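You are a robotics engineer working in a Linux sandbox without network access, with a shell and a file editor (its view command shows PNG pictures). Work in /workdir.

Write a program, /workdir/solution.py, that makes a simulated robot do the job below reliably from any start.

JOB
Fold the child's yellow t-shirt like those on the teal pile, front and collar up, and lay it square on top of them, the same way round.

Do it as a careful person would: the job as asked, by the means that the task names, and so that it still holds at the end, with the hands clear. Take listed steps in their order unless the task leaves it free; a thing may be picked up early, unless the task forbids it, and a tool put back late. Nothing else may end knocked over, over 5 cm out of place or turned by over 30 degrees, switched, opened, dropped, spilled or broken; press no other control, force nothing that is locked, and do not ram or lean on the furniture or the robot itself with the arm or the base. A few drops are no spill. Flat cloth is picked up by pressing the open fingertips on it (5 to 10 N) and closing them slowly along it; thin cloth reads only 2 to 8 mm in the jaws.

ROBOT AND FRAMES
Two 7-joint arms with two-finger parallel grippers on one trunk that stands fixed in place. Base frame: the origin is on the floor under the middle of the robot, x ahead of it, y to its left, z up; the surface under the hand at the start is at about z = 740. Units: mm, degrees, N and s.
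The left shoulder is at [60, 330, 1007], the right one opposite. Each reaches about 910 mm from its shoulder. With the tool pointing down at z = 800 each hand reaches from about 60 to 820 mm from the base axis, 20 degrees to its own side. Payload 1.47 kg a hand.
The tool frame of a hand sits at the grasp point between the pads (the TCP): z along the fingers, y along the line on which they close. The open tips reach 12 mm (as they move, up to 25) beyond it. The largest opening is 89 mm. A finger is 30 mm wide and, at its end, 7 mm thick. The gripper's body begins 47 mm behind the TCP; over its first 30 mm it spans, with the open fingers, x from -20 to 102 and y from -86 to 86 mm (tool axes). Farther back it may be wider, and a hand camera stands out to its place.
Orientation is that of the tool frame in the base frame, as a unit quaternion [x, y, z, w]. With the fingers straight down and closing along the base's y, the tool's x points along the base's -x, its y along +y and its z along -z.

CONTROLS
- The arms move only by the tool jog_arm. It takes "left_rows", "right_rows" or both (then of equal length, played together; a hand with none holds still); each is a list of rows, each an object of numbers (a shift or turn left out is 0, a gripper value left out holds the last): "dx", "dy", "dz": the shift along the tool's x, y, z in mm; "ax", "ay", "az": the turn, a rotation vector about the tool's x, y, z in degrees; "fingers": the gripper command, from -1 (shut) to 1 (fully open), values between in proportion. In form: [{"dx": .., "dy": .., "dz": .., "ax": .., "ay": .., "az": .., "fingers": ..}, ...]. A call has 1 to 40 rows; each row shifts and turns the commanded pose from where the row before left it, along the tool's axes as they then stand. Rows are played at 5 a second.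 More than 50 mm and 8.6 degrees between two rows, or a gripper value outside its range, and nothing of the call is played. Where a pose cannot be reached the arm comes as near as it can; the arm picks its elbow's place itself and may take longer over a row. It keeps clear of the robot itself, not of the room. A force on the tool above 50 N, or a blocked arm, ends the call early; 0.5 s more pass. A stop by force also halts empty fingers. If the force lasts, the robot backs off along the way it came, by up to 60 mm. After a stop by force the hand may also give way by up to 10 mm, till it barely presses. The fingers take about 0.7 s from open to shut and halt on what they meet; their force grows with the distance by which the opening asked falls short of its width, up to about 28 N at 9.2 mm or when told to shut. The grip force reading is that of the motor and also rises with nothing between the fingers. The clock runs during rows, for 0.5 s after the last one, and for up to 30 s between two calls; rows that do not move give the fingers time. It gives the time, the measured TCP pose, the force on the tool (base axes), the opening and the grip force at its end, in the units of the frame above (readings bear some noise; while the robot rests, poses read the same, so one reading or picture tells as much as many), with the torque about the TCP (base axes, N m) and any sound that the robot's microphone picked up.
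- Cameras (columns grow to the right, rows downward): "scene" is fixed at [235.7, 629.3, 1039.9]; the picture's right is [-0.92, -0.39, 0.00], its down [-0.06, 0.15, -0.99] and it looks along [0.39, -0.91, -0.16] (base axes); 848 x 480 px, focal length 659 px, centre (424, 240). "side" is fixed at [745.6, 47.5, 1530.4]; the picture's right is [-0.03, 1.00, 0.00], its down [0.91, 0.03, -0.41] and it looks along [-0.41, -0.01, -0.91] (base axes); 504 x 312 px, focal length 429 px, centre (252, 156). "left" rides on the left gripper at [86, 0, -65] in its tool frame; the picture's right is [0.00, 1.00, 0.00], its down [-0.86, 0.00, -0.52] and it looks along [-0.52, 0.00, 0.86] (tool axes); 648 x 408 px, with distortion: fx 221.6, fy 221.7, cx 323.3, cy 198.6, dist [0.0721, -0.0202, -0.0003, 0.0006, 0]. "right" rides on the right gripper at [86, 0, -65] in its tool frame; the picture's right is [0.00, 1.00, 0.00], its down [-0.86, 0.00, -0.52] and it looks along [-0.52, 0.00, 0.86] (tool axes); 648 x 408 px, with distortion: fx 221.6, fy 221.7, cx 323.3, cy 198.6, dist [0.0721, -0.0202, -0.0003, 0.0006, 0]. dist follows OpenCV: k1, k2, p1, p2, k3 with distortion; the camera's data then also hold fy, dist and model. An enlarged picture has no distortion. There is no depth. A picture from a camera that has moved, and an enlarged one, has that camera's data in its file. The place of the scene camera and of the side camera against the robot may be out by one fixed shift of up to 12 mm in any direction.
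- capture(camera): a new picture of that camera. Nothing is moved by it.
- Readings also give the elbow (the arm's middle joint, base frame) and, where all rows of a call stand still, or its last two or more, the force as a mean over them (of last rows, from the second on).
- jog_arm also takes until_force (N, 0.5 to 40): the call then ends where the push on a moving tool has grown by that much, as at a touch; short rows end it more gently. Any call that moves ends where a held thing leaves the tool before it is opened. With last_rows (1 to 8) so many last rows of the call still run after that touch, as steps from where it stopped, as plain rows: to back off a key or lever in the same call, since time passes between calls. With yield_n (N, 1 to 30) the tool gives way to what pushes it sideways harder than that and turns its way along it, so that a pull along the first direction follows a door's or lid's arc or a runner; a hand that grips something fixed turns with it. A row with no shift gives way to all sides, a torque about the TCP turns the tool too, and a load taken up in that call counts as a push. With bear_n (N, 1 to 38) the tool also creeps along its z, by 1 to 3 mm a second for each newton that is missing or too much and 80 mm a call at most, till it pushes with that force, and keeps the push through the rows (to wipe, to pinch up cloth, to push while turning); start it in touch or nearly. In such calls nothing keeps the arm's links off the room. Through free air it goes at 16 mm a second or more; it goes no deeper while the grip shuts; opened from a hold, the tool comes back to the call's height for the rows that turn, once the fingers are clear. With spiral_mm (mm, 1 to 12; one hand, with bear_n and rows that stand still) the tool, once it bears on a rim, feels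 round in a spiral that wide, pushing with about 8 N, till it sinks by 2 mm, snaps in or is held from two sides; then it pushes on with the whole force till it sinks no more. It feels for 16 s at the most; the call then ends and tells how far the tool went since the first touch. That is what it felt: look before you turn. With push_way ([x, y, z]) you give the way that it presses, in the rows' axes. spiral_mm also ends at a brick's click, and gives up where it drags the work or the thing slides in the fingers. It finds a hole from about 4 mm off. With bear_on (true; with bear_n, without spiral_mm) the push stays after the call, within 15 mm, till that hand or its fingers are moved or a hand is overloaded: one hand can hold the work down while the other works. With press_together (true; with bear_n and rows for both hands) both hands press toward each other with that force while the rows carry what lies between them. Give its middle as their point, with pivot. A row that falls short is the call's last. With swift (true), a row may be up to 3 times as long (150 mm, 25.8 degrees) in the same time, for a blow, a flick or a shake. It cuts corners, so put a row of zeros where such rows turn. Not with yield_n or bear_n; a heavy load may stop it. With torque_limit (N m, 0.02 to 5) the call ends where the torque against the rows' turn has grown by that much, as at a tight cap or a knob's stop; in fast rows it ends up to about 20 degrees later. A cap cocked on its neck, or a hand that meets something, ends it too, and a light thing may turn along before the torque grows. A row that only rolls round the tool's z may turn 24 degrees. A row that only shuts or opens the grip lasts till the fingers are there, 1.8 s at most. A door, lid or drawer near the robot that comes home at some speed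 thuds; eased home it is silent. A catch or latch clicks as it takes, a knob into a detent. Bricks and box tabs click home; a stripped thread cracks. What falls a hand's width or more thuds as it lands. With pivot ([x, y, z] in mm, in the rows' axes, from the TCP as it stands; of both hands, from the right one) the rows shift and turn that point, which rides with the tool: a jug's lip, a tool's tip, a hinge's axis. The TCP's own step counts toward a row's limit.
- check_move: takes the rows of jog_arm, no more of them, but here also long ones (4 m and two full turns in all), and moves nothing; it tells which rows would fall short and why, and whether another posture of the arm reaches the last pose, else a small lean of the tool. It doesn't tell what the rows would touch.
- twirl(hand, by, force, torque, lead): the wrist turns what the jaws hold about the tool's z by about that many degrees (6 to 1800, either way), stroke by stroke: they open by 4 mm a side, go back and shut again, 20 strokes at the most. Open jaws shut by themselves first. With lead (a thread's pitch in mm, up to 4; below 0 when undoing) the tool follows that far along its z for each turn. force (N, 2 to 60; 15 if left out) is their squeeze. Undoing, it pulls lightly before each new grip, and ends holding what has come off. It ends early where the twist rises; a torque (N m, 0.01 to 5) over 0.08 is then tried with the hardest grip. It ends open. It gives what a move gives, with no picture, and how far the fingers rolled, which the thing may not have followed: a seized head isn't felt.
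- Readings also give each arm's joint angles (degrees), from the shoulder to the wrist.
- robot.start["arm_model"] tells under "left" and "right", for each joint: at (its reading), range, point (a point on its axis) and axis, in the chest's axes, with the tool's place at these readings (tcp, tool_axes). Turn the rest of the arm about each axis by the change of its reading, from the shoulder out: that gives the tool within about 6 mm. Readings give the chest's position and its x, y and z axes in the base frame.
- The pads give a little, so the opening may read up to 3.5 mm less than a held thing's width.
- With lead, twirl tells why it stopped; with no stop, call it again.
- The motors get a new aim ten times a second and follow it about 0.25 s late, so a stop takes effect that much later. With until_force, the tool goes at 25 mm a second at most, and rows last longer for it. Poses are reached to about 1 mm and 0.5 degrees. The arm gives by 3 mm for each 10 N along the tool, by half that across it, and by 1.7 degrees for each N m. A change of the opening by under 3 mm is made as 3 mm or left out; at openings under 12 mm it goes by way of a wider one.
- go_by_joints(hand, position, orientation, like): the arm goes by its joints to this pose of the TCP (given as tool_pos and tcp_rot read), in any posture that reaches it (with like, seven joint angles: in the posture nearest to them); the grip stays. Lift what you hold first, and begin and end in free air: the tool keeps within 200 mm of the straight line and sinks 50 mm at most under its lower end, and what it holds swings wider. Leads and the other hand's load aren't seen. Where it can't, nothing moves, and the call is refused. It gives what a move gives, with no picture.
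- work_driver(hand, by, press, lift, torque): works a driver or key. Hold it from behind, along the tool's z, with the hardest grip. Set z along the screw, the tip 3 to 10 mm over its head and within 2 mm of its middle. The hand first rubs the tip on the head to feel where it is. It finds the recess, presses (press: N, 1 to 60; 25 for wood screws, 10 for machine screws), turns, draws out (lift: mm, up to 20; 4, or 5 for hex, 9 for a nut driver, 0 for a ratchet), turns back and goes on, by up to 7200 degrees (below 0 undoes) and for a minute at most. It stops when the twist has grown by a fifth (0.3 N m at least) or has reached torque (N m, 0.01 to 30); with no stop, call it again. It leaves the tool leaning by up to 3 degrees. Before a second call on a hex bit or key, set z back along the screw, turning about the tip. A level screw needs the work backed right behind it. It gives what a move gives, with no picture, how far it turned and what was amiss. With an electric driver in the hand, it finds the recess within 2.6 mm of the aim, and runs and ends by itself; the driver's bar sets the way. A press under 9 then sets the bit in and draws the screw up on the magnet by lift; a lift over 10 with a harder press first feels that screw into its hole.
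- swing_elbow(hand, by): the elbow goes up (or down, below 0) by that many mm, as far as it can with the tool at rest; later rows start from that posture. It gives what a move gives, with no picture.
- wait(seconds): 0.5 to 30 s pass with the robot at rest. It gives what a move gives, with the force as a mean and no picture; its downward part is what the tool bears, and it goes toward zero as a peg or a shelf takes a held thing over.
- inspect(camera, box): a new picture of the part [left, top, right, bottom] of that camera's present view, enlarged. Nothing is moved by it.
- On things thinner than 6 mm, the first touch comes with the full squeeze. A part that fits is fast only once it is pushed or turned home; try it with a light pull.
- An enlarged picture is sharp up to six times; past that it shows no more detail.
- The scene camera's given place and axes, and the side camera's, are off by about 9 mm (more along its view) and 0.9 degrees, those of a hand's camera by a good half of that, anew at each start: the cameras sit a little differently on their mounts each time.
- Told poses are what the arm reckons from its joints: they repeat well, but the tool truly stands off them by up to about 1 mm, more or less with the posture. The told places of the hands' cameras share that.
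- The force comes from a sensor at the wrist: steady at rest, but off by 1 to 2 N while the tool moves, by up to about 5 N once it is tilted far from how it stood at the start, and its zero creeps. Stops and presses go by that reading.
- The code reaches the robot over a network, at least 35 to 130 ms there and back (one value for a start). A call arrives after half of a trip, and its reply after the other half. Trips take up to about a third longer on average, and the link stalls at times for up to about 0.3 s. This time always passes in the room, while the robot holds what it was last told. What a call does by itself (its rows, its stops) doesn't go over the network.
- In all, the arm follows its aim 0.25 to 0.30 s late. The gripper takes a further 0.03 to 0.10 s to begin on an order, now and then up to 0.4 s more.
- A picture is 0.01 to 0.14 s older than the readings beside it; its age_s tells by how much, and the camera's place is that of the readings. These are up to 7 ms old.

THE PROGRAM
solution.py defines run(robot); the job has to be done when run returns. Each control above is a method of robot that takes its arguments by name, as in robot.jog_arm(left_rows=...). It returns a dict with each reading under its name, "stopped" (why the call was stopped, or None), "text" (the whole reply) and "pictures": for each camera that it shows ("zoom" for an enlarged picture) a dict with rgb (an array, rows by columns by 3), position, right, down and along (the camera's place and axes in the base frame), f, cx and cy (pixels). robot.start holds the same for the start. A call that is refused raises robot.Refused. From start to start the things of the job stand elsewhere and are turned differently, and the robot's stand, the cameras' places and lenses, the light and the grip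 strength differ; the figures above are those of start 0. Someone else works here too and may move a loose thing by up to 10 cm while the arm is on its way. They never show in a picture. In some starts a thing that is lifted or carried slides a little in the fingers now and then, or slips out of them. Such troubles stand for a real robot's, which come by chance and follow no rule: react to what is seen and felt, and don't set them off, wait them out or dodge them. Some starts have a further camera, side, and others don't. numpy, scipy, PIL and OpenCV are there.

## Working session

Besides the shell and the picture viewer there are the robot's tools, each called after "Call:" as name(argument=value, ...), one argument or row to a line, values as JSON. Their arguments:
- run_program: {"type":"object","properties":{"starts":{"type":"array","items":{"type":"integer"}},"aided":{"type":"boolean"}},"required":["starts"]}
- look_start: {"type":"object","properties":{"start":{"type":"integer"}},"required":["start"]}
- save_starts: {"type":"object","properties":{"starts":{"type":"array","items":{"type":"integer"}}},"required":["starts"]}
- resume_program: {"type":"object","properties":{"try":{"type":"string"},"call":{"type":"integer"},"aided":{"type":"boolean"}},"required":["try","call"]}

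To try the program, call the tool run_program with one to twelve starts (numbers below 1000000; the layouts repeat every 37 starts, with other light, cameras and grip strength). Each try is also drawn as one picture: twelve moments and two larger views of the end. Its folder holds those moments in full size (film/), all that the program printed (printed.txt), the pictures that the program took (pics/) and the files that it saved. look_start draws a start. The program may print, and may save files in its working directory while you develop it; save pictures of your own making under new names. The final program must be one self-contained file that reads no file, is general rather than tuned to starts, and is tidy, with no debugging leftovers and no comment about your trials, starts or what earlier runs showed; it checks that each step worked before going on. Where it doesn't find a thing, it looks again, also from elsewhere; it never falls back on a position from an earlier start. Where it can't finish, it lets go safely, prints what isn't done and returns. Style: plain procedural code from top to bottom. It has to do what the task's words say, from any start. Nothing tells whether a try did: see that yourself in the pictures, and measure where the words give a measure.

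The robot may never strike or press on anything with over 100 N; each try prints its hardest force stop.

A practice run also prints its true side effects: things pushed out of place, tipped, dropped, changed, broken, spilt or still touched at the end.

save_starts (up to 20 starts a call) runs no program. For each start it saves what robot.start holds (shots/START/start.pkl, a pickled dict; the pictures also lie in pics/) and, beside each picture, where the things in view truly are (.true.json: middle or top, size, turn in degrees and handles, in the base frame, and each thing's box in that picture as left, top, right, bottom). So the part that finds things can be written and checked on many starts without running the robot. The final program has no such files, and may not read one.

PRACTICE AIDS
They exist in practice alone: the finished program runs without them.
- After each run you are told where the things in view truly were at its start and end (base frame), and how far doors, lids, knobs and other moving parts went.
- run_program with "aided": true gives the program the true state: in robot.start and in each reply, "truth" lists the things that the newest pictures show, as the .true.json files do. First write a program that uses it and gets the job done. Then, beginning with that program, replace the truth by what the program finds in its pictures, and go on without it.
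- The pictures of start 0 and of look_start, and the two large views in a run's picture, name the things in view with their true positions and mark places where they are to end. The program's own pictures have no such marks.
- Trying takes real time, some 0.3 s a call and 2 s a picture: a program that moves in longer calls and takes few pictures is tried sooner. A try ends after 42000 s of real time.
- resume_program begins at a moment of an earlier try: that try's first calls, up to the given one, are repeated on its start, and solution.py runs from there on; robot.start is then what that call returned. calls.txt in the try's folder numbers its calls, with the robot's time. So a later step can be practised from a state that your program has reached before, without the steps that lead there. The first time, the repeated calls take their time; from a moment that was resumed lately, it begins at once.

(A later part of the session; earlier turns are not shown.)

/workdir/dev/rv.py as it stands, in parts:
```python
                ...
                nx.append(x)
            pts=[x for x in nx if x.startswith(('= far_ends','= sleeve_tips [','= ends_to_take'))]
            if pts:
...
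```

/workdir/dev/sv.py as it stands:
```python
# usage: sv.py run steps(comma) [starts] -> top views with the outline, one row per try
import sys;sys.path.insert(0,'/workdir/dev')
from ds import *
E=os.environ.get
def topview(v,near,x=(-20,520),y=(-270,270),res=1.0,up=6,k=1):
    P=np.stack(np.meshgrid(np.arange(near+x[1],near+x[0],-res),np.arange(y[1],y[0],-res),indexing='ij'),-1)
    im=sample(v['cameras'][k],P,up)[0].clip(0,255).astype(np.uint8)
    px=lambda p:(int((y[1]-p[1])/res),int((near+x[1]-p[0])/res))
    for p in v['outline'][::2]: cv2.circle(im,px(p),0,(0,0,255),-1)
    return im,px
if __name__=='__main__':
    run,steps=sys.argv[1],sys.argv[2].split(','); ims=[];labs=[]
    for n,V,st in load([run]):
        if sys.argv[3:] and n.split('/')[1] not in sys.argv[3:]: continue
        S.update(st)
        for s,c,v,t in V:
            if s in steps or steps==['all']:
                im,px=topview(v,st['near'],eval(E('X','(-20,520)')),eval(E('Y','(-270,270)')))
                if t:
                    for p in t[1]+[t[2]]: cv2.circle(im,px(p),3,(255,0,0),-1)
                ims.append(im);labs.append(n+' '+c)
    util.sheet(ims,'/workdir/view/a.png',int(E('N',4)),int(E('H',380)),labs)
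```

Call:
run_program(
  starts=[22,24,34,26,27,28,29,31,32,33,36,35],
  aided=true,
)

```text
start 22: the program ran to its end; ended at 901 s after 387 calls; force stops 0; side effects: linen board was pushed out of place; picture: runs/020_start22/film.png
truly, at the start (base frame, mm): yellow t-shirt middle [518.0, -64.0, 772.0], its own corners (two of the hem, then the upper outer ends) [[597.0, -59.0, 741.0], [525.0, -68.0, 741.0], [469.0, 34.0, 741.0], [573.0, -141.0, 741.0]], the middle of its top edge [434.0, -42.0, 745.0], 20% lying open; folded teal t-shirt middle [466.0, -485.0, 779.0], turned -89.0 degrees; folded teal t-shirt middle [476.0, -480.0, 758.0], turned -91.0 degrees
truly, at the end (base frame, mm): yellow t-shirt middle [629.0, 1.0, 754.0], its own corners (two of the hem, then the upper outer ends) [[692.0, 22.0, 751.0], [690.0, -31.0, 749.0], [665.0, 33.0, 758.0], [638.0, -37.0, 748.0]], the middle of its top edge [758.0, -1.0, 743.0], 30% lying open; folded teal t-shirt middle [358.0, -486.0, 779.0], turned -88.0 degrees; folded teal t-shirt middle [368.0, -481.0, 758.0], turned -91.0 degrees; linen board middle [363.0, -481.0, 744.0], turned -90.0 degrees
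The shirt has to be spread again: forced.
OVER

start 24: the program ran to its end; ended at 901 s after 379 calls; force stops 0; side effects: none; picture: runs/020_start24/film.png
truly, at the start (base frame, mm): yellow t-shirt middle [568.0, -114.0, 772.0], its own corners (two of the hem, then the upper outer ends) [[647.0, -109.0, 741.0], [575.0, -118.0, 741.0], [519.0, -16.0, 741.0], [623.0, -191.0, 741.0]], the middle of its top edge [484.0, -92.0, 745.0], 20% lying open; folded teal t-shirt middle [516.0, -534.0, 779.0], turned -89.0 degrees; folded teal t-shirt middle [526.0, -530.0, 758.0], turned -91.0 degrees; linen board middle [521.0, -530.0, 744.0], turned -90.0 degrees
truly, at the end (base frame, mm): yellow t-shirt middle [690.0, -6.0, 753.0], its own corners (two of the hem, then the upper outer ends) [[759.0, 31.0, 751.0], [745.0, -39.0, 750.0], [745.0, 37.0, 756.0], [712.0, 90.0, 753.0]], the middle of its top edge [820.0, -9.0, 742.0], 28% lying open; folded teal t-shirt middle [516.0, -534.0, 779.0], turned -89.0 degrees; folded teal t-shirt middle [526.0, -530.0, 758.0], turned -91.0 degrees; linen board middle [521.0, -530.0, 744.0], turned -90.0 degrees
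The shirt has to be spread again: forced.
Setback in flatten: the edge is not where it was seen.
Setback in flatten: the fingers closed on nothing.
OVER

start 34: the program ran to its end; ended at 903 s after 381 calls; force stops 0; side effects: child tee is still touched; picture: runs/020_start34/film.png
truly, at the start (base frame, mm): yellow t-shirt middle [524.0, -46.0, 772.0], its own corners (two of the hem, then the upper outer ends) [[445.0, -50.0, 741.0], [517.0, -41.0, 741.0], [573.0, -144.0, 741.0], [469.0, 31.0, 741.0]], the middle of its top edge [608.0, -68.0, 745.0], 20% lying open; folded teal t-shirt middle [466.0, -485.0, 779.0], turned -89.0 degrees; folded teal t-shirt middle [476.0, -480.0, 758.0], turned -91.0 degrees; linen board middle [471.0, -480.0, 744.0], turned -90.0 degrees
truly, at the end (base frame, mm): yellow t-shirt middle [473.0, -34.0, 748.0], its own corners (two of the hem, then the upper outer ends) [[690.0, 30.0, 769.0], [663.0, -58.0, 766.0], [345.0, -96.0, 754.0], [370.0, -102.0, 762.0]], the middle of its top edge [291.0, -48.0, 752.0], 49% lying open; folded teal t-shirt middle [476.0, -480.0, 758.0], turned -91.0 degrees; linen board middle [471.0, -480.0, 744.0], turned -90.0 degrees; folded teal t-shirt middle [466.0, -485.0, 779.0], turned -89.0 degrees
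The shirt has to be spread again: forced.
Setback in flatten: the edge is not where it was seen.
Setback in flatten: the cloth slipped from the fingers.
OVER

start 26: the program ran to its end; ended at 905 s after 410 calls; force stops 0; side effects: linen board is still touched; picture: runs/020_start26/film.png
truly, at the start (base frame, mm): yellow t-shirt middle [518.0, -64.0, 772.0], its own corners (two of the hem, then the upper outer ends) [[597.0, -59.0, 741.0], [525.0, -68.0, 741.0], [469.0, 34.0, 741.0], [573.0, -141.0, 741.0]], the middle of its top edge [434.0, -42.0, 745.0], 20% lying open; folded teal t-shirt middle [466.0, -485.0, 779.0], turned -89.0 degrees; folded teal t-shirt middle [476.0, -480.0, 758.0], turned -91.0 degrees; linen board middle [471.0, -480.0, 744.0], turned -90.0 degrees
truly, at the end (base frame, mm): yellow t-shirt middle [449.0, -480.0, 803.0], its own corners (two of the hem, then the upper outer ends) [[534.0, -467.0, 802.0], [545.0, -506.0, 802.0], [466.0, -524.0, 798.0], [465.0, -493.0, 794.0]], the middle of its top edge [555.0, -481.0, 794.0], 27% lying open; folded teal t-shirt middle [466.0, -482.0, 758.0], turned -91.0 degrees; linen board middle [461.0, -481.0, 744.0], turned -90.0 degrees; folded teal t-shirt middle [456.0, -486.0, 779.0], turned -88.0 degrees
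The shirt has to be spread again: forced.
Setback in flatten: the edge is not where it was seen.
Setback in flatten: the edge is not where it was seen.
OVER

start 27: the program ran to its end; ended at 654 s after 299 calls; force stops 0; side effects: none; picture: runs/020_start27/film.png
truly, at the start (base frame, mm): yellow t-shirt middle [518.0, -64.0, 772.0], its own corners (two of the hem, then the upper outer ends) [[597.0, -59.0, 741.0], [525.0, -68.0, 741.0], [469.0, 34.0, 741.0], [573.0, -141.0, 741.0]], the middle of its top edge [434.0, -42.0, 745.0], 20% lying open; folded teal t-shirt middle [466.0, -485.0, 779.0], turned -89.0 degrees; folded teal t-shirt middle [476.0, -480.0, 758.0], turned -91.0 degrees; linen board middle [471.0, -480.0, 744.0], turned -90.0 degrees
truly, at the end (base frame, mm): yellow t-shirt middle [455.0, -486.0, 802.0], its own corners (two of the hem, then the upper outer ends) [[539.0, -445.0, 799.0], [544.0, -517.0, 805.0], [491.0, -524.0, 798.0], [443.0, -414.0, 800.0]], the middle of its top edge [563.0, -491.0, 792.0], 27% lying open
The shirt has to be spread again: forced.
The shirt lies folded on the pile.

start 28: the program ran to its end; ended at 495 s after 224 calls; force stops 0; side effects: none; picture: runs/020_start28/film.png
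truly, at the start (base frame, mm): yellow t-shirt middle [518.0, -64.0, 772.0], its own corners (two of the hem, then the upper outer ends) [[597.0, -59.0, 741.0], [525.0, -68.0, 741.0], [469.0, 34.0, 741.0], [573.0, -141.0, 741.0]], the middle of its top edge [434.0, -42.0, 745.0], 20% lying open; folded teal t-shirt middle [466.0, -485.0, 779.0], turned -89.0 degrees; folded teal t-shirt middle [476.0, -480.0, 758.0], turned -91.0 degrees; linen board middle [471.0, -480.0, 744.0], turned -90.0 degrees
truly, at the end (base frame, mm): yellow t-shirt middle [460.0, -488.0, 803.0], its own corners (two of the hem, then the upper outer ends) [[515.0, -463.0, 798.0], [536.0, -519.0, 799.0], [487.0, -519.0, 801.0], [477.0, -427.0, 799.0]], the middle of its top edge [574.0, -488.0, 789.0], 28% lying open
The shirt lies folded on the pile.

start 29: the program ran to its end; ended at 543 s after 250 calls; force stops 0; side effects: none; picture: runs/020_start29/film.png
truly, at the start (base frame, mm): yellow t-shirt middle [518.0, -64.0, 772.0], its own corners (two of the hem, then the upper outer ends) [[597.0, -59.0, 741.0], [525.0, -68.0, 741.0], [469.0, 34.0, 741.0], [573.0, -141.0, 741.0]], the middle of its top edge [434.0, -42.0, 745.0], 20% lying open; folded teal t-shirt middle [466.0, -485.0, 779.0], turned -89.0 degrees; folded teal t-shirt middle [476.0, -480.0, 758.0], turned -91.0 degrees; linen board middle [471.0, -480.0, 744.0], turned -90.0 degrees
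truly, at the end (base frame, mm): yellow t-shirt middle [457.0, -481.0, 802.0], its own corners (two of the hem, then the upper outer ends) [[524.0, -443.0, 805.0], [520.0, -521.0, 802.0], [489.0, -443.0, 817.0], [509.0, -466.0, 802.0]], the middle of its top edge [572.0, -475.0, 787.0], 29% lying open
Setback in flatten: injected slip.
Setback in flatten: the cloth slipped from the fingers.
The shirt lies folded on the pile.

start 31: the program ran to its end; ended at 678 s after 307 calls; force stops 0; side effects: none; picture: runs/020_start31/film.png
truly, at the start (base frame, mm): yellow t-shirt middle [524.0, -46.0, 772.0], its own corners (two of the hem, then the upper outer ends) [[445.0, -50.0, 741.0], [517.0, -41.0, 741.0], [573.0, -144.0, 741.0], [469.0, 31.0, 741.0]], the middle of its top edge [608.0, -68.0, 745.0], 20% lying open; folded teal t-shirt middle [466.0, -485.0, 779.0], turned -89.0 degrees; folded teal t-shirt middle [476.0, -480.0, 758.0], turned -91.0 degrees; linen board middle [471.0, -480.0, 744.0], turned -90.0 degrees
truly, at the end (base frame, mm): yellow t-shirt middle [454.0, -477.0, 802.0], its own corners (two of the hem, then the upper outer ends) [[529.0, -456.0, 798.0], [522.0, -536.0, 799.0], [491.0, -448.0, 816.0], [464.0, -406.0, 804.0]], the middle of its top edge [574.0, -467.0, 787.0], 29% lying open
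Setback in flatten: injected slip.
The shirt lies folded on the pile.

start 32: the program ran to its end; ended at 758 s after 356 calls; force stops 0; side effects: none; picture: runs/020_start32/film.png
truly, at the start (base frame, mm): yellow t-shirt middle [524.0, -46.0, 772.0], its own corners (two of the hem, then the upper outer ends) [[445.0, -50.0, 741.0], [517.0, -41.0, 741.0], [573.0, -144.0, 741.0], [469.0, 31.0, 741.0]], the middle of its top edge [608.0, -68.0, 745.0], 20% lying open; folded teal t-shirt middle [466.0, -485.0, 779.0], turned -89.0 degrees; folded teal t-shirt middle [476.0, -480.0, 758.0], turned -91.0 degrees; linen board middle [471.0, -480.0, 744.0], turned -90.0 degrees
truly, at the end (base frame, mm): yellow t-shirt middle [454.0, -493.0, 802.0], its own corners (two of the hem, then the upper outer ends) [[534.0, -470.0, 800.0], [525.0, -534.0, 803.0], [508.0, -459.0, 812.0], [456.0, -500.0, 801.0]], the middle of its top edge [565.0, -499.0, 791.0], 28% lying open
Setback in fold_in_half: injected slip.
The shirt has to be spread again: it is not of the pile's size.
Setback in slide_pile: the way is blocked.
The shirt lies folded on the pile.

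start 33: the program ran to its end; ended at 426 s after 210 calls; force stops 0; side effects: none; picture: runs/020_start33/film.png
truly, at the start (base frame, mm): yellow t-shirt middle [518.0, -64.0, 772.0], its own corners (two of the hem, then the upper outer ends) [[597.0, -59.0, 741.0], [525.0, -68.0, 741.0], [469.0, 34.0, 741.0], [573.0, -141.0, 741.0]], the middle of its top edge [434.0, -42.0, 745.0], 20% lying open; folded teal t-shirt middle [466.0, -485.0, 779.0], turned -89.0 degrees; folded teal t-shirt middle [476.0, -480.0, 758.0], turned -91.0 degrees; linen board middle [471.0, -480.0, 744.0], turned -90.0 degrees
truly, at the end (base frame, mm): yellow t-shirt middle [452.0, -483.0, 802.0], its own corners (two of the hem, then the upper outer ends) [[523.0, -430.0, 802.0], [501.0, -548.0, 803.0], [473.0, -472.0, 800.0], [471.0, -459.0, 799.0]], the middle of its top edge [576.0, -482.0, 783.0], 31% lying open
Setback in fold_side: injected slip.
The shirt lies folded on the pile.

start 36: the program ran to its end; ended at 563 s after 256 calls; force stops 0; side effects: none; picture: runs/020_start36/film.png
truly, at the start (base frame, mm): yellow t-shirt middle [518.0, -64.0, 772.0], its own corners (two of the hem, then the upper outer ends) [[597.0, -59.0, 741.0], [525.0, -68.0, 741.0], [469.0, 34.0, 741.0], [573.0, -141.0, 741.0]], the middle of its top edge [434.0, -42.0, 745.0], 20% lying open; folded teal t-shirt middle [466.0, -485.0, 779.0], turned -89.0 degrees; folded teal t-shirt middle [476.0, -480.0, 758.0], turned -91.0 degrees; linen board middle [471.0, -480.0, 744.0], turned -90.0 degrees
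truly, at the end (base frame, mm): yellow t-shirt middle [458.0, -480.0, 804.0], its own corners (two of the hem, then the upper outer ends) [[527.0, -434.0, 807.0], [523.0, -519.0, 803.0], [471.0, -490.0, 802.0], [467.0, -469.0, 798.0]], the middle of its top edge [570.0, -482.0, 791.0], 26% lying open
Setback in flatten: injected slip.
The shirt lies folded on the pile.

start 35: the program ran to its end; ended at 718 s after 309 calls; force stops 0; side effects: none; picture: runs/020_start35/film.png
truly, at the start (base frame, mm): yellow t-shirt middle [524.0, -46.0, 772.0], its own corners (two of the hem, then the upper outer ends) [[445.0, -50.0, 741.0], [517.0, -41.0, 741.0], [573.0, -144.0, 741.0], [469.0, 31.0, 741.0]], the middle of its top edge [608.0, -68.0, 745.0], 20% lying open; folded teal t-shirt middle [466.0, -485.0, 779.0], turned -89.0 degrees; folded teal t-shirt middle [476.0, -480.0, 758.0], turned -91.0 degrees; linen board middle [471.0, -480.0, 744.0], turned -90.0 degrees
truly, at the end (base frame, mm): yellow t-shirt middle [450.0, -484.0, 803.0], its own corners (two of the hem, then the upper outer ends) [[506.0, -472.0, 800.0], [557.0, -495.0, 801.0], [500.0, -473.0, 795.0], [444.0, -410.0, 812.0]], the middle of its top edge [558.0, -481.0, 794.0], 27% lying open
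Setback in flatten: injected slip.
Setback in flatten: the edge is not where it was seen.
Setback in lay_on_pile: injected slip.
The shirt lies folded on the pile.
```

```bash
cd /workdir; python dev/tline.py 020 | cut -c1-1000; rm -f view/*.png; python dev/f5.py 020 2>&1 | tail -1
```

```text
22: - SPR CH hem(300) LIFT hem(429) r0.26 sideLR sideLR s436x181 s233x193 p229x185 <AGAIN: forced.> heap_up - SPR - SPR - SPR hem(358 turned) SPR - SPR hem(295 turned) SPR - SPR - SPR hem(317) LIFT hem(435) FRONT SPR CH hem(358) LIFT hem(432) r0.12 sideLR sideLR s437x173 s246x183 p241x177 <OVER> t=900.9
24: - SPR CH hem(310) LIFT hem(425) r0.42 sideLR sideLR s430x171 s232x171 p232x167 <AGAIN: forced.> heap_up - SPR - SPR <flatten: the edge is not where it was seen.> set_down - SPR - SPR - SPR hem(370 turned) SPR CH miss miss <flatten: the fingers closed on nothing.> set_down - SPR - SPR hem(319) LIFT hem(430) FRONT SPR CH hem(310) LIFT hem(432) r0.40 sideLR sideLR s439x175 s238x185 p237x179 <OVER> t=900.5
26: - SPR CH hem(306) LIFT hem(428) r0.20 sideLR sideLR s433x175 <AGAIN: forced.> heap_up - SPR <flatten: the edge is not where it was seen.> set_down - SPR <flatten: the edge is not where it was seen.> set_down - heap_up - SPR hem(330 turned) SPR miss CH hem(419 turned) FRONT SPR - SPR hem(329) LIFT hem(429) FRONT SPR CH hem(334) LIFT hem(434) r0.38 sideLR sideLR s437x173 s223x179 p225x179 p225x179 DRAW p209x184L p208x185L p208x184L p208x184L <OVER> t=905.0
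27: - SPR CH hem(302) LIFT hem(427) r0.08 sideLR sideLR s431x181 <AGAIN: forced.> heap_up - SPR - SPR hem(336) LIFT hem(424) r0.51 sideLR sideLR sideL s432x183 s229x191 p225x189 p224x189 DRAW p212x185L p212x187L p214x187L p214x187L p212x186L set_down <The shirt lies folded on the pile.> t=654.1
28: - SPR CH hem(318) LIFT hem(424) r0.42 ROCK hem(279) LIFT hem(425) r0.62 sideLR sideLR s432x187 s238x181 p221x175 p219x175 DRAW p226x179L p226x179L p228x177L p227x177L p227x179L set_down <The shirt lies folded on the pile.> t=495.3
29: - SPR CH <INJECT spread 1 2 [right]> <flatten: injected slip.> set_down - SPR <flatten: the cloth slipped from the fingers.> set_down - heap_up - SPR hem(342) LIFT hem(424) r0.29 sideLR sideLR s428x177 s242x183 p239x181 p235x180 DRAW p222x183L p222x183L p221x183L p220x183L p223x182L set_down <The shirt lies folded on the pile.> t=542.6
31: - SPR hem(294) LIFT <INJECT unfold_collar 1 3 [left]> <flatten: injected slip.> set_down - heap_up - SPR - SPR - SPR hem(313) LIFT hem(427) FRONT SPR CH hem(320) LIFT hem(429) r0.48 sideLR sideLR s428x178 s229x181 p234x181 p234x181 DRAW p222x181L p220x181L p220x181L p220x181L p220x179L set_down <The shirt lies folded on the pile.> t=677.9
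32: - SPR hem(288) LIFT hem(432) r0.26 sideLR sideLR s431x179 <INJECT fold_in_half 1 4 [left]> <fold_in_half: injected slip.> set_down s207x181 p200x177 <AGAIN: it is not of the pile's size.> heap_up - SPR - SPR CH - SPR hem(364 turned) FRONT SPR hem(315) LIFT hem(426) r0.27 sideLR sideLR s430x177 s233x185 p227x181 p227x181 DRAW p222x185L p223x185L <slide_pile: the way is blocked.> set_down p222x185L p223x185L p224x184L p222x185L set_down <The shirt lies folded on the pile.> t=757.6
33: - SPR CH hem(303) LIFT hem(428) r0.47 sideLR <INJECT fold_side 1 3 [right]> <fold_side: injected slip.> set_down sideR sideLR s427x185 s239x195 p241x187 p242x189 DRAW p231x193L p229x193L p229x191L p231x191L p229x191L set_down <The shirt lies folded on the pile.> t=425.5
34: - SPR hem(294) LIFT hem(432) r0.45 sideLR sideLR s430x179 s245x185 p239x177 <AGAIN: forced.> heap_up - SPR hem(302 turned) SPR - SPR hem(366 turned) SPR <flatten: the edge is not where it was seen.> set_down hem(368 turned) SPR - SPR hem(320) LIFT hem(425) FRONT SPR CH SLIP <flatten: the cloth slipped from the fingers.> set_down - SPR hem(405) FRONT SPR CH hem(312) LIFT hem(418) r1.2 ROCK hem(286) LIFT hem(436) r0.40 sideLR sideLR s442x178 <OVER> t=903.3
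35: - SPR <INJECT hang_by 1 2 [right]> <flatten: injected slip.> set_down - SPR - SPR - SPR hem(388 turned) SPR - SPR <flatten: the edge is not where it was seen.> set_down - SPR - SPR hem(347) LIFT hem(431) r0.54 sideLR miss sideL s434x167 s235x169 p226x167 p227x167 DRAW <INJECT draw_onto_pile 1 4 [left, right]> <lay_on_pile: injected slip.> set_down p211x173L DRAW p214x179L p215x179L p214x179L p215x179L p214x181L set_down <The shirt lies folded on the pile.> t=717.3
36: - SPR CH <INJECT change_hands 1 2 [left]> <flatten: injected slip.> set_down - SPR CH hem(283) LIFT hem(420) r2.2 ROCK hem(278) LIFT hem(422) r0.50 sideLR sideLR s428x181 s222x181 p227x173 p227x173 DRAW p214x173L p217x173L p215x173L p215x173L p216x173L set_down <The shirt lies folded on the pile.> t=563.2
36 #231 LxW 214.2 173.0 neck across -8 along 100 print across -3
```

View /workdir/view/a.png

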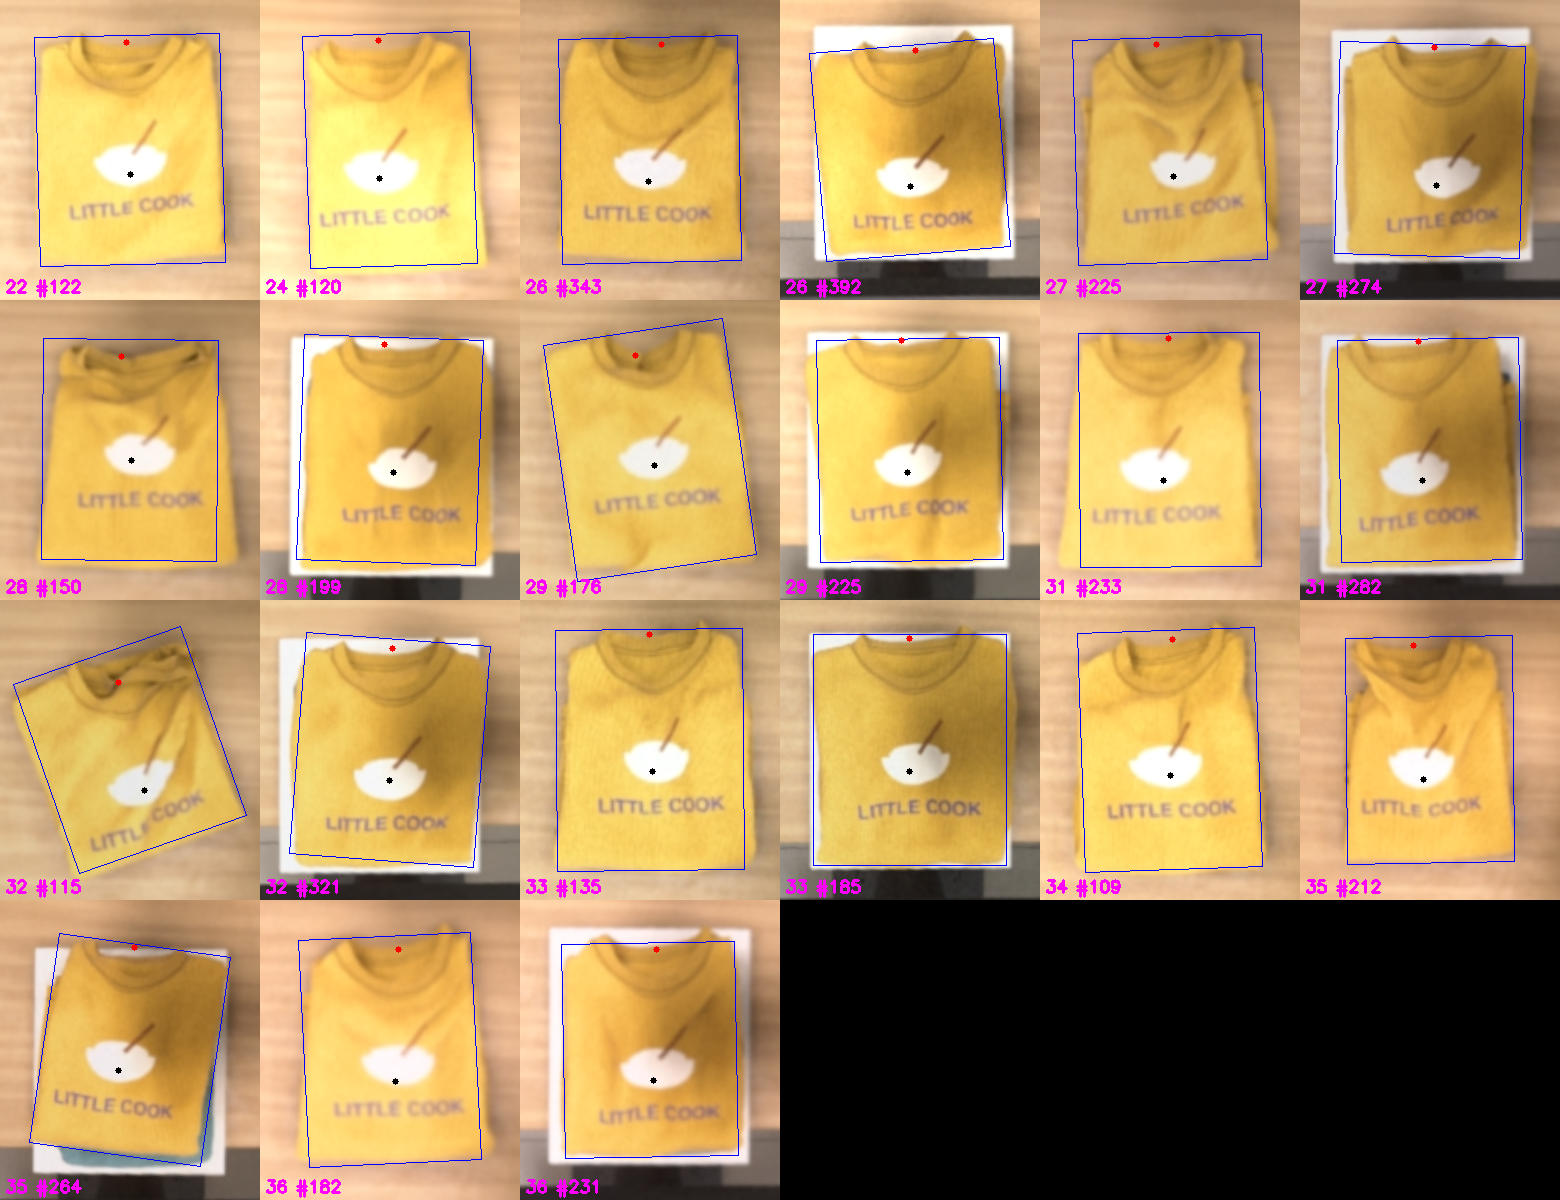

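```bash
cd /workdir && n=$(grep -n "Setback in slide_pile" runs/020_start32/log.txt | cut -d: -f1); sed -n "$((n-16)),$((n+3))p" runs/020_start32/log.txt | cut -c1-330
```

```text
   SCENE {'name': 'yellow t-shirt', 'centre': [327.0, -9.0, 802.0], 'corners': [[234.0, 80.0, 799.0], [231.0, -94.0, 810.0], [429.0, -111.0, 783.0], [437.0, 68.0, 801.0]], 'top_z': 825.0, 'own_corners': [[407.0, 14.0, 800.0], [398.0, -50.0, 803.0], [382.0, 24.0, 812.0], [329.0, -16.0, 801.0]], 'lies_open': 0.27, 'neck': [438.0, 
   SCENE {'name': 'folded teal t-shirt', 'centre': [329.0, -6.0, 779.0], 'size': [189.0, 229.0, 21.0], 'yaw': -89.0, 'tilt': 0, 'foot_top_z': [769.0, 790.0]}
   SCENE {'name': 'folded teal t-shirt', 'centre': [339.0, -2.0, 758.0], 'size': [189.0, 229.0, 21.0], 'yaw': -92.0, 'tilt': 0, 'foot_top_z': [746.0, 770.0]}
   SCENE {'name': 'linen board', 'centre': [334.0, -1.0, 744.0], 'size': [230.0, 270.0, 8.0], 'yaw': -90.0, 'tilt': 0, 'foot_top_z': [740.0, 748.0]}
#323 t=685.1 jog_arm ['from_above', 'slide_pile'] R [328.1, -64.3, 1099.7] w88.7 F[0.5, -0.7, 1.0] q31,3 
#324 capture right ['shoot', 'from_above'] gap 88.7
   TRUE [327.0, -9.0, 802.0] [[407.0, 14.0, 800.0], [398.0, -50.0, 803.0], [382.0, 24.0, 812.0], [329.0, -16.0, 801.0]] [438.0, -15.0, 791.0] 0.270 825.0
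   TRUE folded teal [329.0, -6.0, 779.0] -89.0
   TRUE folded teal [339.0, -2.0, 758.0] -92.0
   TRUE linen board [334.0, -1.000, 744.0] -90.0
= packet_in {middle: [336.6 -13.0], axis: [0.998 -0.065], length: 223.0, width: 185.0, sticks out: 2.3, filled: 0.924, neck: 12.5, loaded: True, print: [308.0 -12.0]}
#325 t=687.4 jog_arm ['stand_aside', 'slide_pile'] L [337.9, 480.2, 1153.4] w88.7 F[0.2, -0.6, 0.7] q56,-41 
#326 t=691.7 jog_arm ['slide_pile', 'put_pile_back'] R [158.4, -12.3, 875.7] w45.6 F[0.0, 0.1, 0.1] q57,16 
#327 t=697.2 jog_arm ['slide_pile', 'put_pile_back'] R [157.6, -12.1, 767.6] w45.6 F[-0.6, 0.5, 0.0] q20,53 
#328 t=698.1 jog_arm ['slide_pile', 'put_pile_back'] R [157.8, -12.0, 767.9] w45.6 F[-0.3, 0.2, -0.1] q20,53 
   !! right hand out of reach, approached as far as the arm can: row 1 (row 1: the arm would meet the robot's body; short by 18.0 mm and 0.0 degrees)
PRINT Setback in slide_pile: the way is blocked.
STEP set_down
#329 t=700.8 jog_arm ['withdraw', 'set_down'] L [374.5, 149.9, 1156.1] w88.7 F[-0.1, -0.1, 0.6] q75,-33 
#330 t=702.2 go_by_joints ['reset_posture', 'withdraw'] L [373.4, 149.9, 1155.4] w88.7 F[-0.1, -0.2, 0.5] q43,-10 
```

View /workdir/runs/020_start33/film.png

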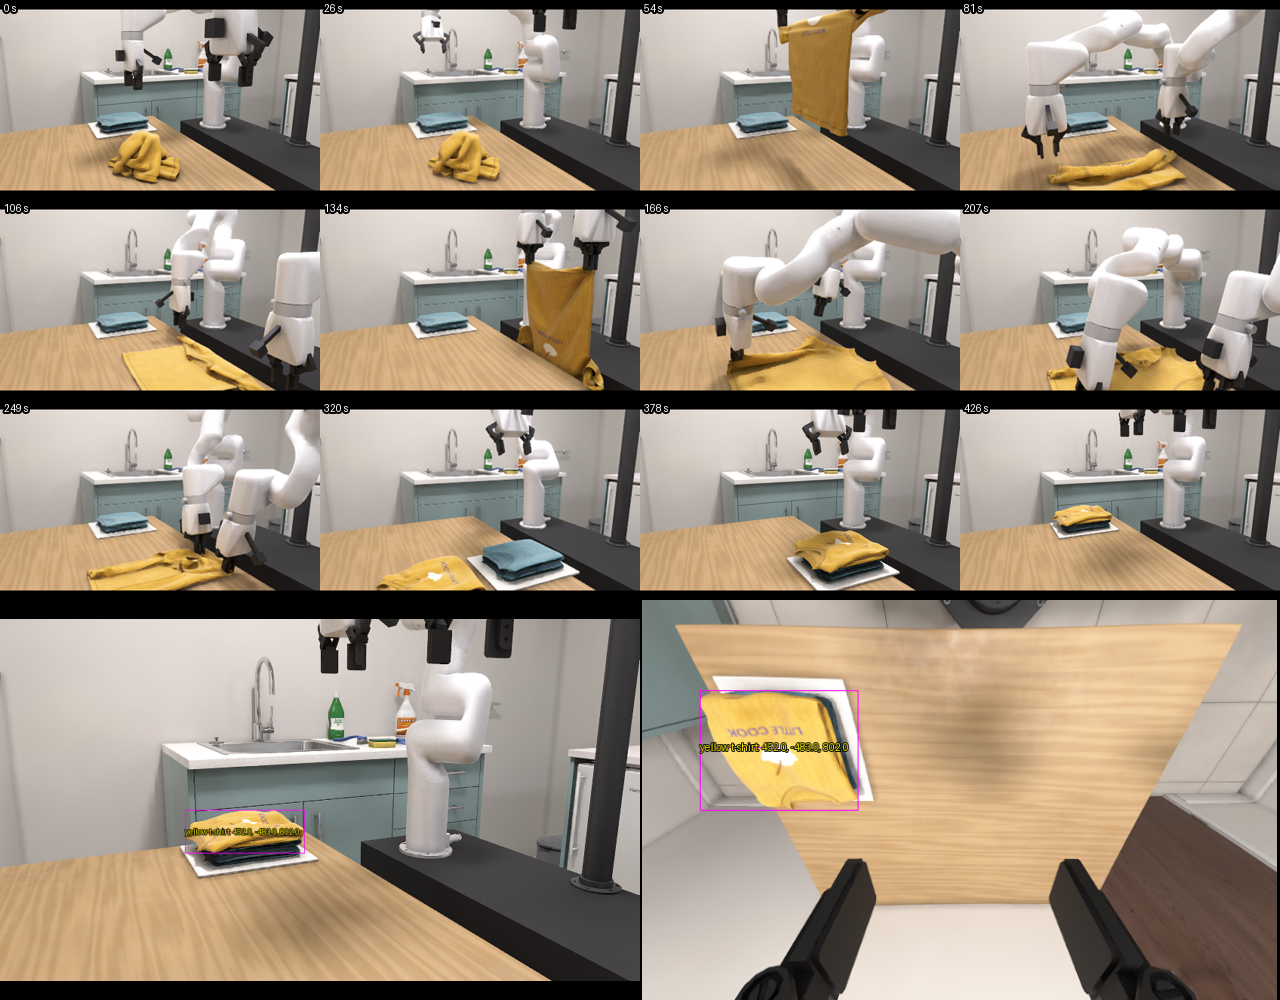

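```bash
cd /workdir && for d in runs/016_start* runs/019_start* runs/020_start*; do x=$(grep "jog_arm \['slide_pile', 'put_pile_back'\] R" $d/log.txt | head -8 | sed -E 's/.*R \[([0-9.]+), ([-0-9.]+), ([0-9.]+)\].* q([-0-9,]+).*/(\1 \3 q\4)/' | sed -E 's/\.[0-9]//g' | head -6| tr '\n' ' '); [ -n "$x" ] && echo "$(basename $d) $(grep -m1 '^= near' $d/log.txt | cut -d' ' -f3) $x"; done; grep -c "!!" runs/020_start*/log.txt | tr '\n' ' '; grep -h "!!" runs/020_start*/log.txt | sed -E 's/[0-9.]+/N/g' | sort | uniq -c | sort -rn | head
```

```text
016_start0 212.0 #152 t=291 jog_arm ['slide_pile', 'put_pile_back'] R [170, 24, 874] w45 F[0, -0, 0]  #153 t=296 jog_arm ['slide_pile', 'put_pile_back'] R [172, 24, 767] w45 F[0, -0, 0]  #154 t=298 jog_arm ['slide_pile', 'put_pile_back'] R [264, 23, 767] w45 F[-4, -0, 0]  #155 t=299 jog_arm ['slide_pile', 'put_pile_back'] R [247, 24, 773] w45 F[0, -0, 0]  #156 t=301 jog_arm ['slide_pile', 'put_pile_back'] R [246, 24, 964] w45 F[0, -0, 0]  #162 t=309 jog_arm ['slide_pile', 'put_pile_back'] R [414, 183, 875] w46 F[0, -0, 0]  
016_start10 258.0 #163 t=351 jog_arm ['slide_pile', 'put_pile_back'] R [199, -15, 875] w45 F[-0, -0, -0]  #164 t=356 jog_arm ['slide_pile', 'put_pile_back'] R [199, -15, 764] w45 F[0, 0, -0]  #165 t=358 jog_arm ['slide_pile', 'put_pile_back'] R [314, -16, 764] w45 F[-4, -0, 0]  #166 t=359 jog_arm ['slide_pile', 'put_pile_back'] R [295, -16, 772] w45 F[-0, -0, -0]  #167 t=361 jog_arm ['slide_pile', 'put_pile_back'] R [294, -17, 964] w45 F[-0, -0, -0]  #173 t=369 jog_arm ['slide_pile', 'put_pile_back'] R [469, 141, 875] w45 F[-0, -0, 0]  
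016_start11 246.0 #165 t=340 jog_arm ['slide_pile', 'put_pile_back'] R [176, -22, 875] w45 F[0, 0, 0]  #166 t=345 jog_arm ['slide_pile', 'put_pile_back'] R [176, -22, 767] w45 F[0, -0, 0]  #167 t=348 jog_arm ['slide_pile', 'put_pile_back'] R [312, -23, 767] w45 F[-3, 0, 1]  #168 t=348 jog_arm ['slide_pile', 'put_pile_back'] R [295, -24, 773] w45 F[0, 0, 0]  #169 t=350 jog_arm ['slide_pile', 'put_pile_back'] R [295, -23, 965] w45 F[0, 0, 0]  #175 t=357 jog_arm ['slide_pile', 'put_pile_back'] R [461, 135, 875] w45 F[0, 0, -0]  
016_start12 244.0 #251 t=493 jog_arm ['slide_pile', 'put_pile_back'] R [154, 8, 875] w46 F[0, -0, 0]  #252 t=498 jog_arm ['slide_pile', 'put_pile_back'] R [154, 8, 768] w46 F[0, -0, 0]  #253 t=500 jog_arm ['slide_pile', 'put_pile_back'] R [311, 7, 768] w46 F[-3, 0, 0]  #254 t=501 jog_arm ['slide_pile', 'put_pile_back'] R [294, 6, 774] w46 F[0, 0, 0]  #255 t=503 jog_arm ['slide_pile', 'put_pile_back'] R [292, 7, 965] w46 F[-0, 0, -0]  #261 t=510 jog_arm ['slide_pile', 'put_pile_back'] R [460, 165, 875] w45 F[0, -0, -0]  
016_start2 256.0 #152 t=301 jog_arm ['slide_pile', 'put_pile_back'] R [174, -3, 876] w45 F[-0, -0, 0]  #153 t=306 jog_arm ['slide_pile', 'put_pile_back'] R [174, -3, 768] w45 F[0, -0, 0]  #154 t=308 jog_arm ['slide_pile', 'put_pile_back'] R [307, -4, 767] w45 F[-4, -0, 2]  #155 t=309 jog_arm ['slide_pile', 'put_pile_back'] R [288, -5, 774] w45 F[0, -0, 0]  #156 t=311 jog_arm ['slide_pile', 'put_pile_back'] R [288, -5, 965] w45 F[0, -0, 0]  #162 t=318 jog_arm ['slide_pile', 'put_pile_back'] R [453, 154, 876] w45 F[-0, -0, 0]  
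016_start3 208.0 #183 t=378 jog_arm ['slide_pile', 'put_pile_back'] R [160, -11, 875] w46 F[0, -0, 0]  #184 t=383 jog_arm ['slide_pile', 'put_pile_back'] R [160, -12, 767] w46 F[0, 0, 0]  #185 t=385 jog_arm ['slide_pile', 'put_pile_back'] R [258, -10, 767] w46 F[-3, -0, 1]  #186 t=385 jog_arm ['slide_pile', 'put_pile_back'] R [241, -12, 772] w46 F[0, 0, 0]  #187 t=387 jog_arm ['slide_pile', 'put_pile_back'] R [241, -10, 965] w46 F[0, 0, 0]  #193 t=396 jog_arm ['slide_pile', 'put_pile_back'] R [412, 149, 875] w45 F[0, -0, 0]  
016_start4 256.0 #166 t=343 jog_arm ['slide_pile', 'put_pile_back'] R [193, -25, 875] w46 F[0, -0, -0]  #167 t=349 jog_arm ['slide_pile', 'put_pile_back'] R [192, -25, 765] w46 F[0, -0, 0]  #168 t=351 jog_arm ['slide_pile', 'put_pile_back'] R [313, -24, 766] w46 F[-1, -0, 0]  #169 t=352 jog_arm ['slide_pile', 'put_pile_back'] R [292, -25, 772] w46 F[0, -0, 0]  #170 t=353 jog_arm ['slide_pile', 'put_pile_back'] R [293, -24, 964] w46 F[0, 0, -0]  #176 t=361 jog_arm ['slide_pile', 'put_pile_back'] R [470, 133, 872] w45 F[0, -0, -0]  
016_start7 208.0 #152 t=294 jog_arm ['slide_pile', 'put_pile_back'] R [168, 4, 875] w45 F[-0, 0, 0]  #153 t=299 jog_arm ['slide_pile', 'put_pile_back'] R [168, 5, 767] w45 F[-0, 0, 0]  #154 t=301 jog_arm ['slide_pile', 'put_pile_back'] R [261, 3, 767] w46 F[-6, 1, 2]  #155 t=302 jog_arm ['slide_pile', 'put_pile_back'] R [244, 3, 772] w45 F[-0, 0, 0]  #156 t=304 jog_arm ['slide_pile', 'put_pile_back'] R [243, 2, 964] w45 F[-0, 0, 0]  #162 t=313 jog_arm ['slide_pile', 'put_pile_back'] R [417, 163, 876] w45 F[-0, 0, 0]  
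016_start8 254.0 #164 t=345 jog_arm ['slide_pile', 'put_pile_back'] R [177, -3, 876] w46 F[0, -0, 0]  #165 t=350 jog_arm ['slide_pile', 'put_pile_back'] R [178, -3, 767] w46 F[0, -0, 0]  #166 t=353 jog_arm ['slide_pile', 'put_pile_back'] R [314, -5, 767] w46 F[-2, -0, 0]  #167 t=353 jog_arm ['slide_pile', 'put_pile_back'] R [297, -4, 774] w46 F[0, -0, 0]  #168 t=355 jog_arm ['slide_pile', 'put_pile_back'] R [295, -4, 965] w46 F[0, -0, 0]  #174 t=362 jog_arm ['slide_pile', 'put_pile_back'] R [462, 152, 876] w45 F[0, -0, 0]  
016_start9 298.0 #178 t=371 jog_arm ['slide_pile', 'put_pile_back'] R [226, -19, 877] w46 F[-0, 0, 0]  #179 t=376 jog_arm ['slide_pile', 'put_pile_back'] R [226, -18, 766] w46 F[-0, -0, 0]  #180 t=378 jog_arm ['slide_pile', 'put_pile_back'] R [363, -20, 767] w46 F[-2, -0, -0]  #181 t=379 jog_arm ['slide_pile', 'put_pile_back'] R [343, -19, 773] w46 F[-0, 0, -0]  #182 t=381 jog_arm ['slide_pile', 'put_pile_back'] R [344, -19, 964] w46 F[0, 0, 0]  #188 t=389 jog_arm ['slide_pile', 'put_pile_back'] R [515, 137, 875] w45 F[-0, -0, 0]  
019_start14 208.0 (171 874 q54,18) (172 766 q51,19) (260 766 q44,14) (243 772 q45,15) (243 965 q45,14) (410 876 q41,16) 
019_start17 244.0 (178 874 q56,14) (178 767 q54,16) (312 766 q43,9) (294 773 q44,10) (294 965 q43,11) (459 876 q46,6) 
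019_start20 256.0 (172 876 q57,14) (173 767 q55,16) (312 767 q43,8) (297 772 q44,9) (297 964 q43,10) (459 873 q46,5) 
019_start23 250.0 (189 875 q56,11) (189 767 q54,13) (314 767 q44,6) (297 773 q45,7) (296 965 q44,8) (470 874 q46,4) 
019_start30 242.0 (178 874 q55,15) (178 766 q54,16) (313 766 q42,9) (295 773 q44,10) (294 965 q42,11) (470 876 q46,5) 
020_start26 244.0 (157 876 q57,17) (157 768 q55,18) (311 768 q42,11) (295 772 q43,12) (294 965 q41,13) (454 875 q46,7) 
020_start27 244.0 (158 875 q57,16) (158 768 q55,18) (314 768 q41,10) (297 773 q42,11) (295 966 q41,12) (458 876 q45,7) 
020_start28 252.0 (189 876 q56,12) (189 765 q54,13) (313 765 q44,7) (296 773 q45,8) (295 965 q44,8) (467 875 q46,4) 
020_start29 252.0 (183 877 q57,12) (183 766 q55,13) (314 767 q44,6) (293 772 q45,7) (292 965 q44,8) (465 877 q46,4) 
020_start31 238.0 (163 875 q56,17) (164 767 q54,18) (314 767 q41,11) (296 772 q42,12) (296 965 q41,13) (469 874 q46,6) 
020_start32 238.0 (158 875 q57,16) (157 767 q20,53) (157 767 q20,53) (157 875 q28,45) (158 768 q16,58) (314 767 q7,41) 
020_start33 248.0 (182 875 q55,14) (182 767 q54,16) (311 767 q43,9) (294 772 q44,10) (293 964 q43,12) (464 874 q47,5) 
020_start35 244.0 (177 875 q56,14) (177 767 q54,16) (315 767 q42,9) (296 773 q44,10) (295 964 q42,11) (467 875 q46,5) 
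020_start36 250.0 (171 874 q56,15) (172 767 q54,16) (314 766 q42,9) (295 773 q44,10) (295 964 q42,12) (467 874 q46,5) 
runs/020_start22/log.txt:2 runs/020_start24/log.txt:4 runs/020_start26/log.txt:2 runs/020_start27/log.txt:1 runs/020_start28/log.txt:1 runs/020_start29/log.txt:4 runs/020_start31/log.txt:0 runs/020_start32/log.txt:2 runs/020_start33/log.txt:2 runs/020_start34/log.txt:1 runs/020_start35/log.txt:1 runs/020_start36/log.txt:1      10    !! right hand out of reach, approached as far as the arm can: row N (row N: the arm is stretched; short by N mm and N degrees)
     10    !! left hand out of reach, approached as far as the arm can: row N (row N: the arm is stretched; short by N mm and N degrees)
      1    !! right hand out of reach, approached as far as the arm can: row N (row N: the arm would meet the robot's body; short by N mm and N degrees)
```

```bash
cd /workdir && grep -h -B1 "!!.*stretched" runs/020_start*/log.txt | grep -v '^--' | sed -E "s/^#[0-9]+ t=[0-9.]+ jog_arm (\[[^]]*\]).*/\1/; s/.*!! (left|right).*short by ([0-9.]+) mm.*/\1 \2/" | tr '\n' ' ' | fold -w 200; echo; grep -h -B14 "Setback in flatten: the edge is not" runs/020_start{24,26,34,35}/log.txt | grep -E "far_ends|sleeve_tips \[|edge_distance|Setback" | cut -c1-100
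```

```text
['let_go', 'fold_in_half'] left 5.0 ['let_go', 'fold_in_half'] left 3.0 ['let_go', 'fold_in_half'] left 13.0 right 13.0 ['let_go', 'fold_in_half'] left 15.0 right 13.0 ['let_go', 'fold_in_half'] left 
15.0 right 5.0 ['let_go', 'fold_in_half'] right 5.0 ['let_go', 'fold_in_half'] left 4.0 ['pinch', 'hang_by'] right 5.0 ['pinch', 'hang_by'] right 0.0 ['let_go', 'fold_in_half'] left 12.0 right 5.0 ['l
et_go', 'fold_in_half'] left 9.0 ['let_go', 'fold_in_half'] left 17.0 right 12.0 ['let_go', 'fold_in_half'] right 7.0 ['let_go', 'fold_in_half'] left 4.0 ['let_go', 'fold_in_half'] right 14.0 
= far_ends [[594.0 110.0], [390.0 -130.0]]
= edge_distance None
PRINT Setback in flatten: the edge is not where it was seen.
= far_ends [[628.0 -100.0], [424.0 -2.0]]
= edge_distance 8.5
= edge_distance -22.5
PRINT Setback in flatten: the edge is not where it was seen.
= far_ends [[628.0 -100.0], [424.0 -2.0]]
= edge_distance 15.5
= edge_distance -18.5
PRINT Setback in flatten: the edge is not where it was seen.
= far_ends [[676.0 30.0], [322.0 150.0]]
= edge_distance 15.5
= edge_distance -23.5
PRINT Setback in flatten: the edge is not where it was seen.
= far_ends [[570.0 -80.0], [294.0 242.0]]
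= edge_distance 7.5
= edge_distance None
PRINT Setback in flatten: the edge is not where it was seen.
```

```bash
cd /workdir && rm -f view/*.png; sed -i "s/'= sleeve_tips \[','= ends_to_take'/'= sleeve_tips ['/" dev/rv.py; SKIP=2 N=7 H=210 python dev/rv.py 020 22 24 26 2>&1 | tail -2
```

```text
(no output)
```

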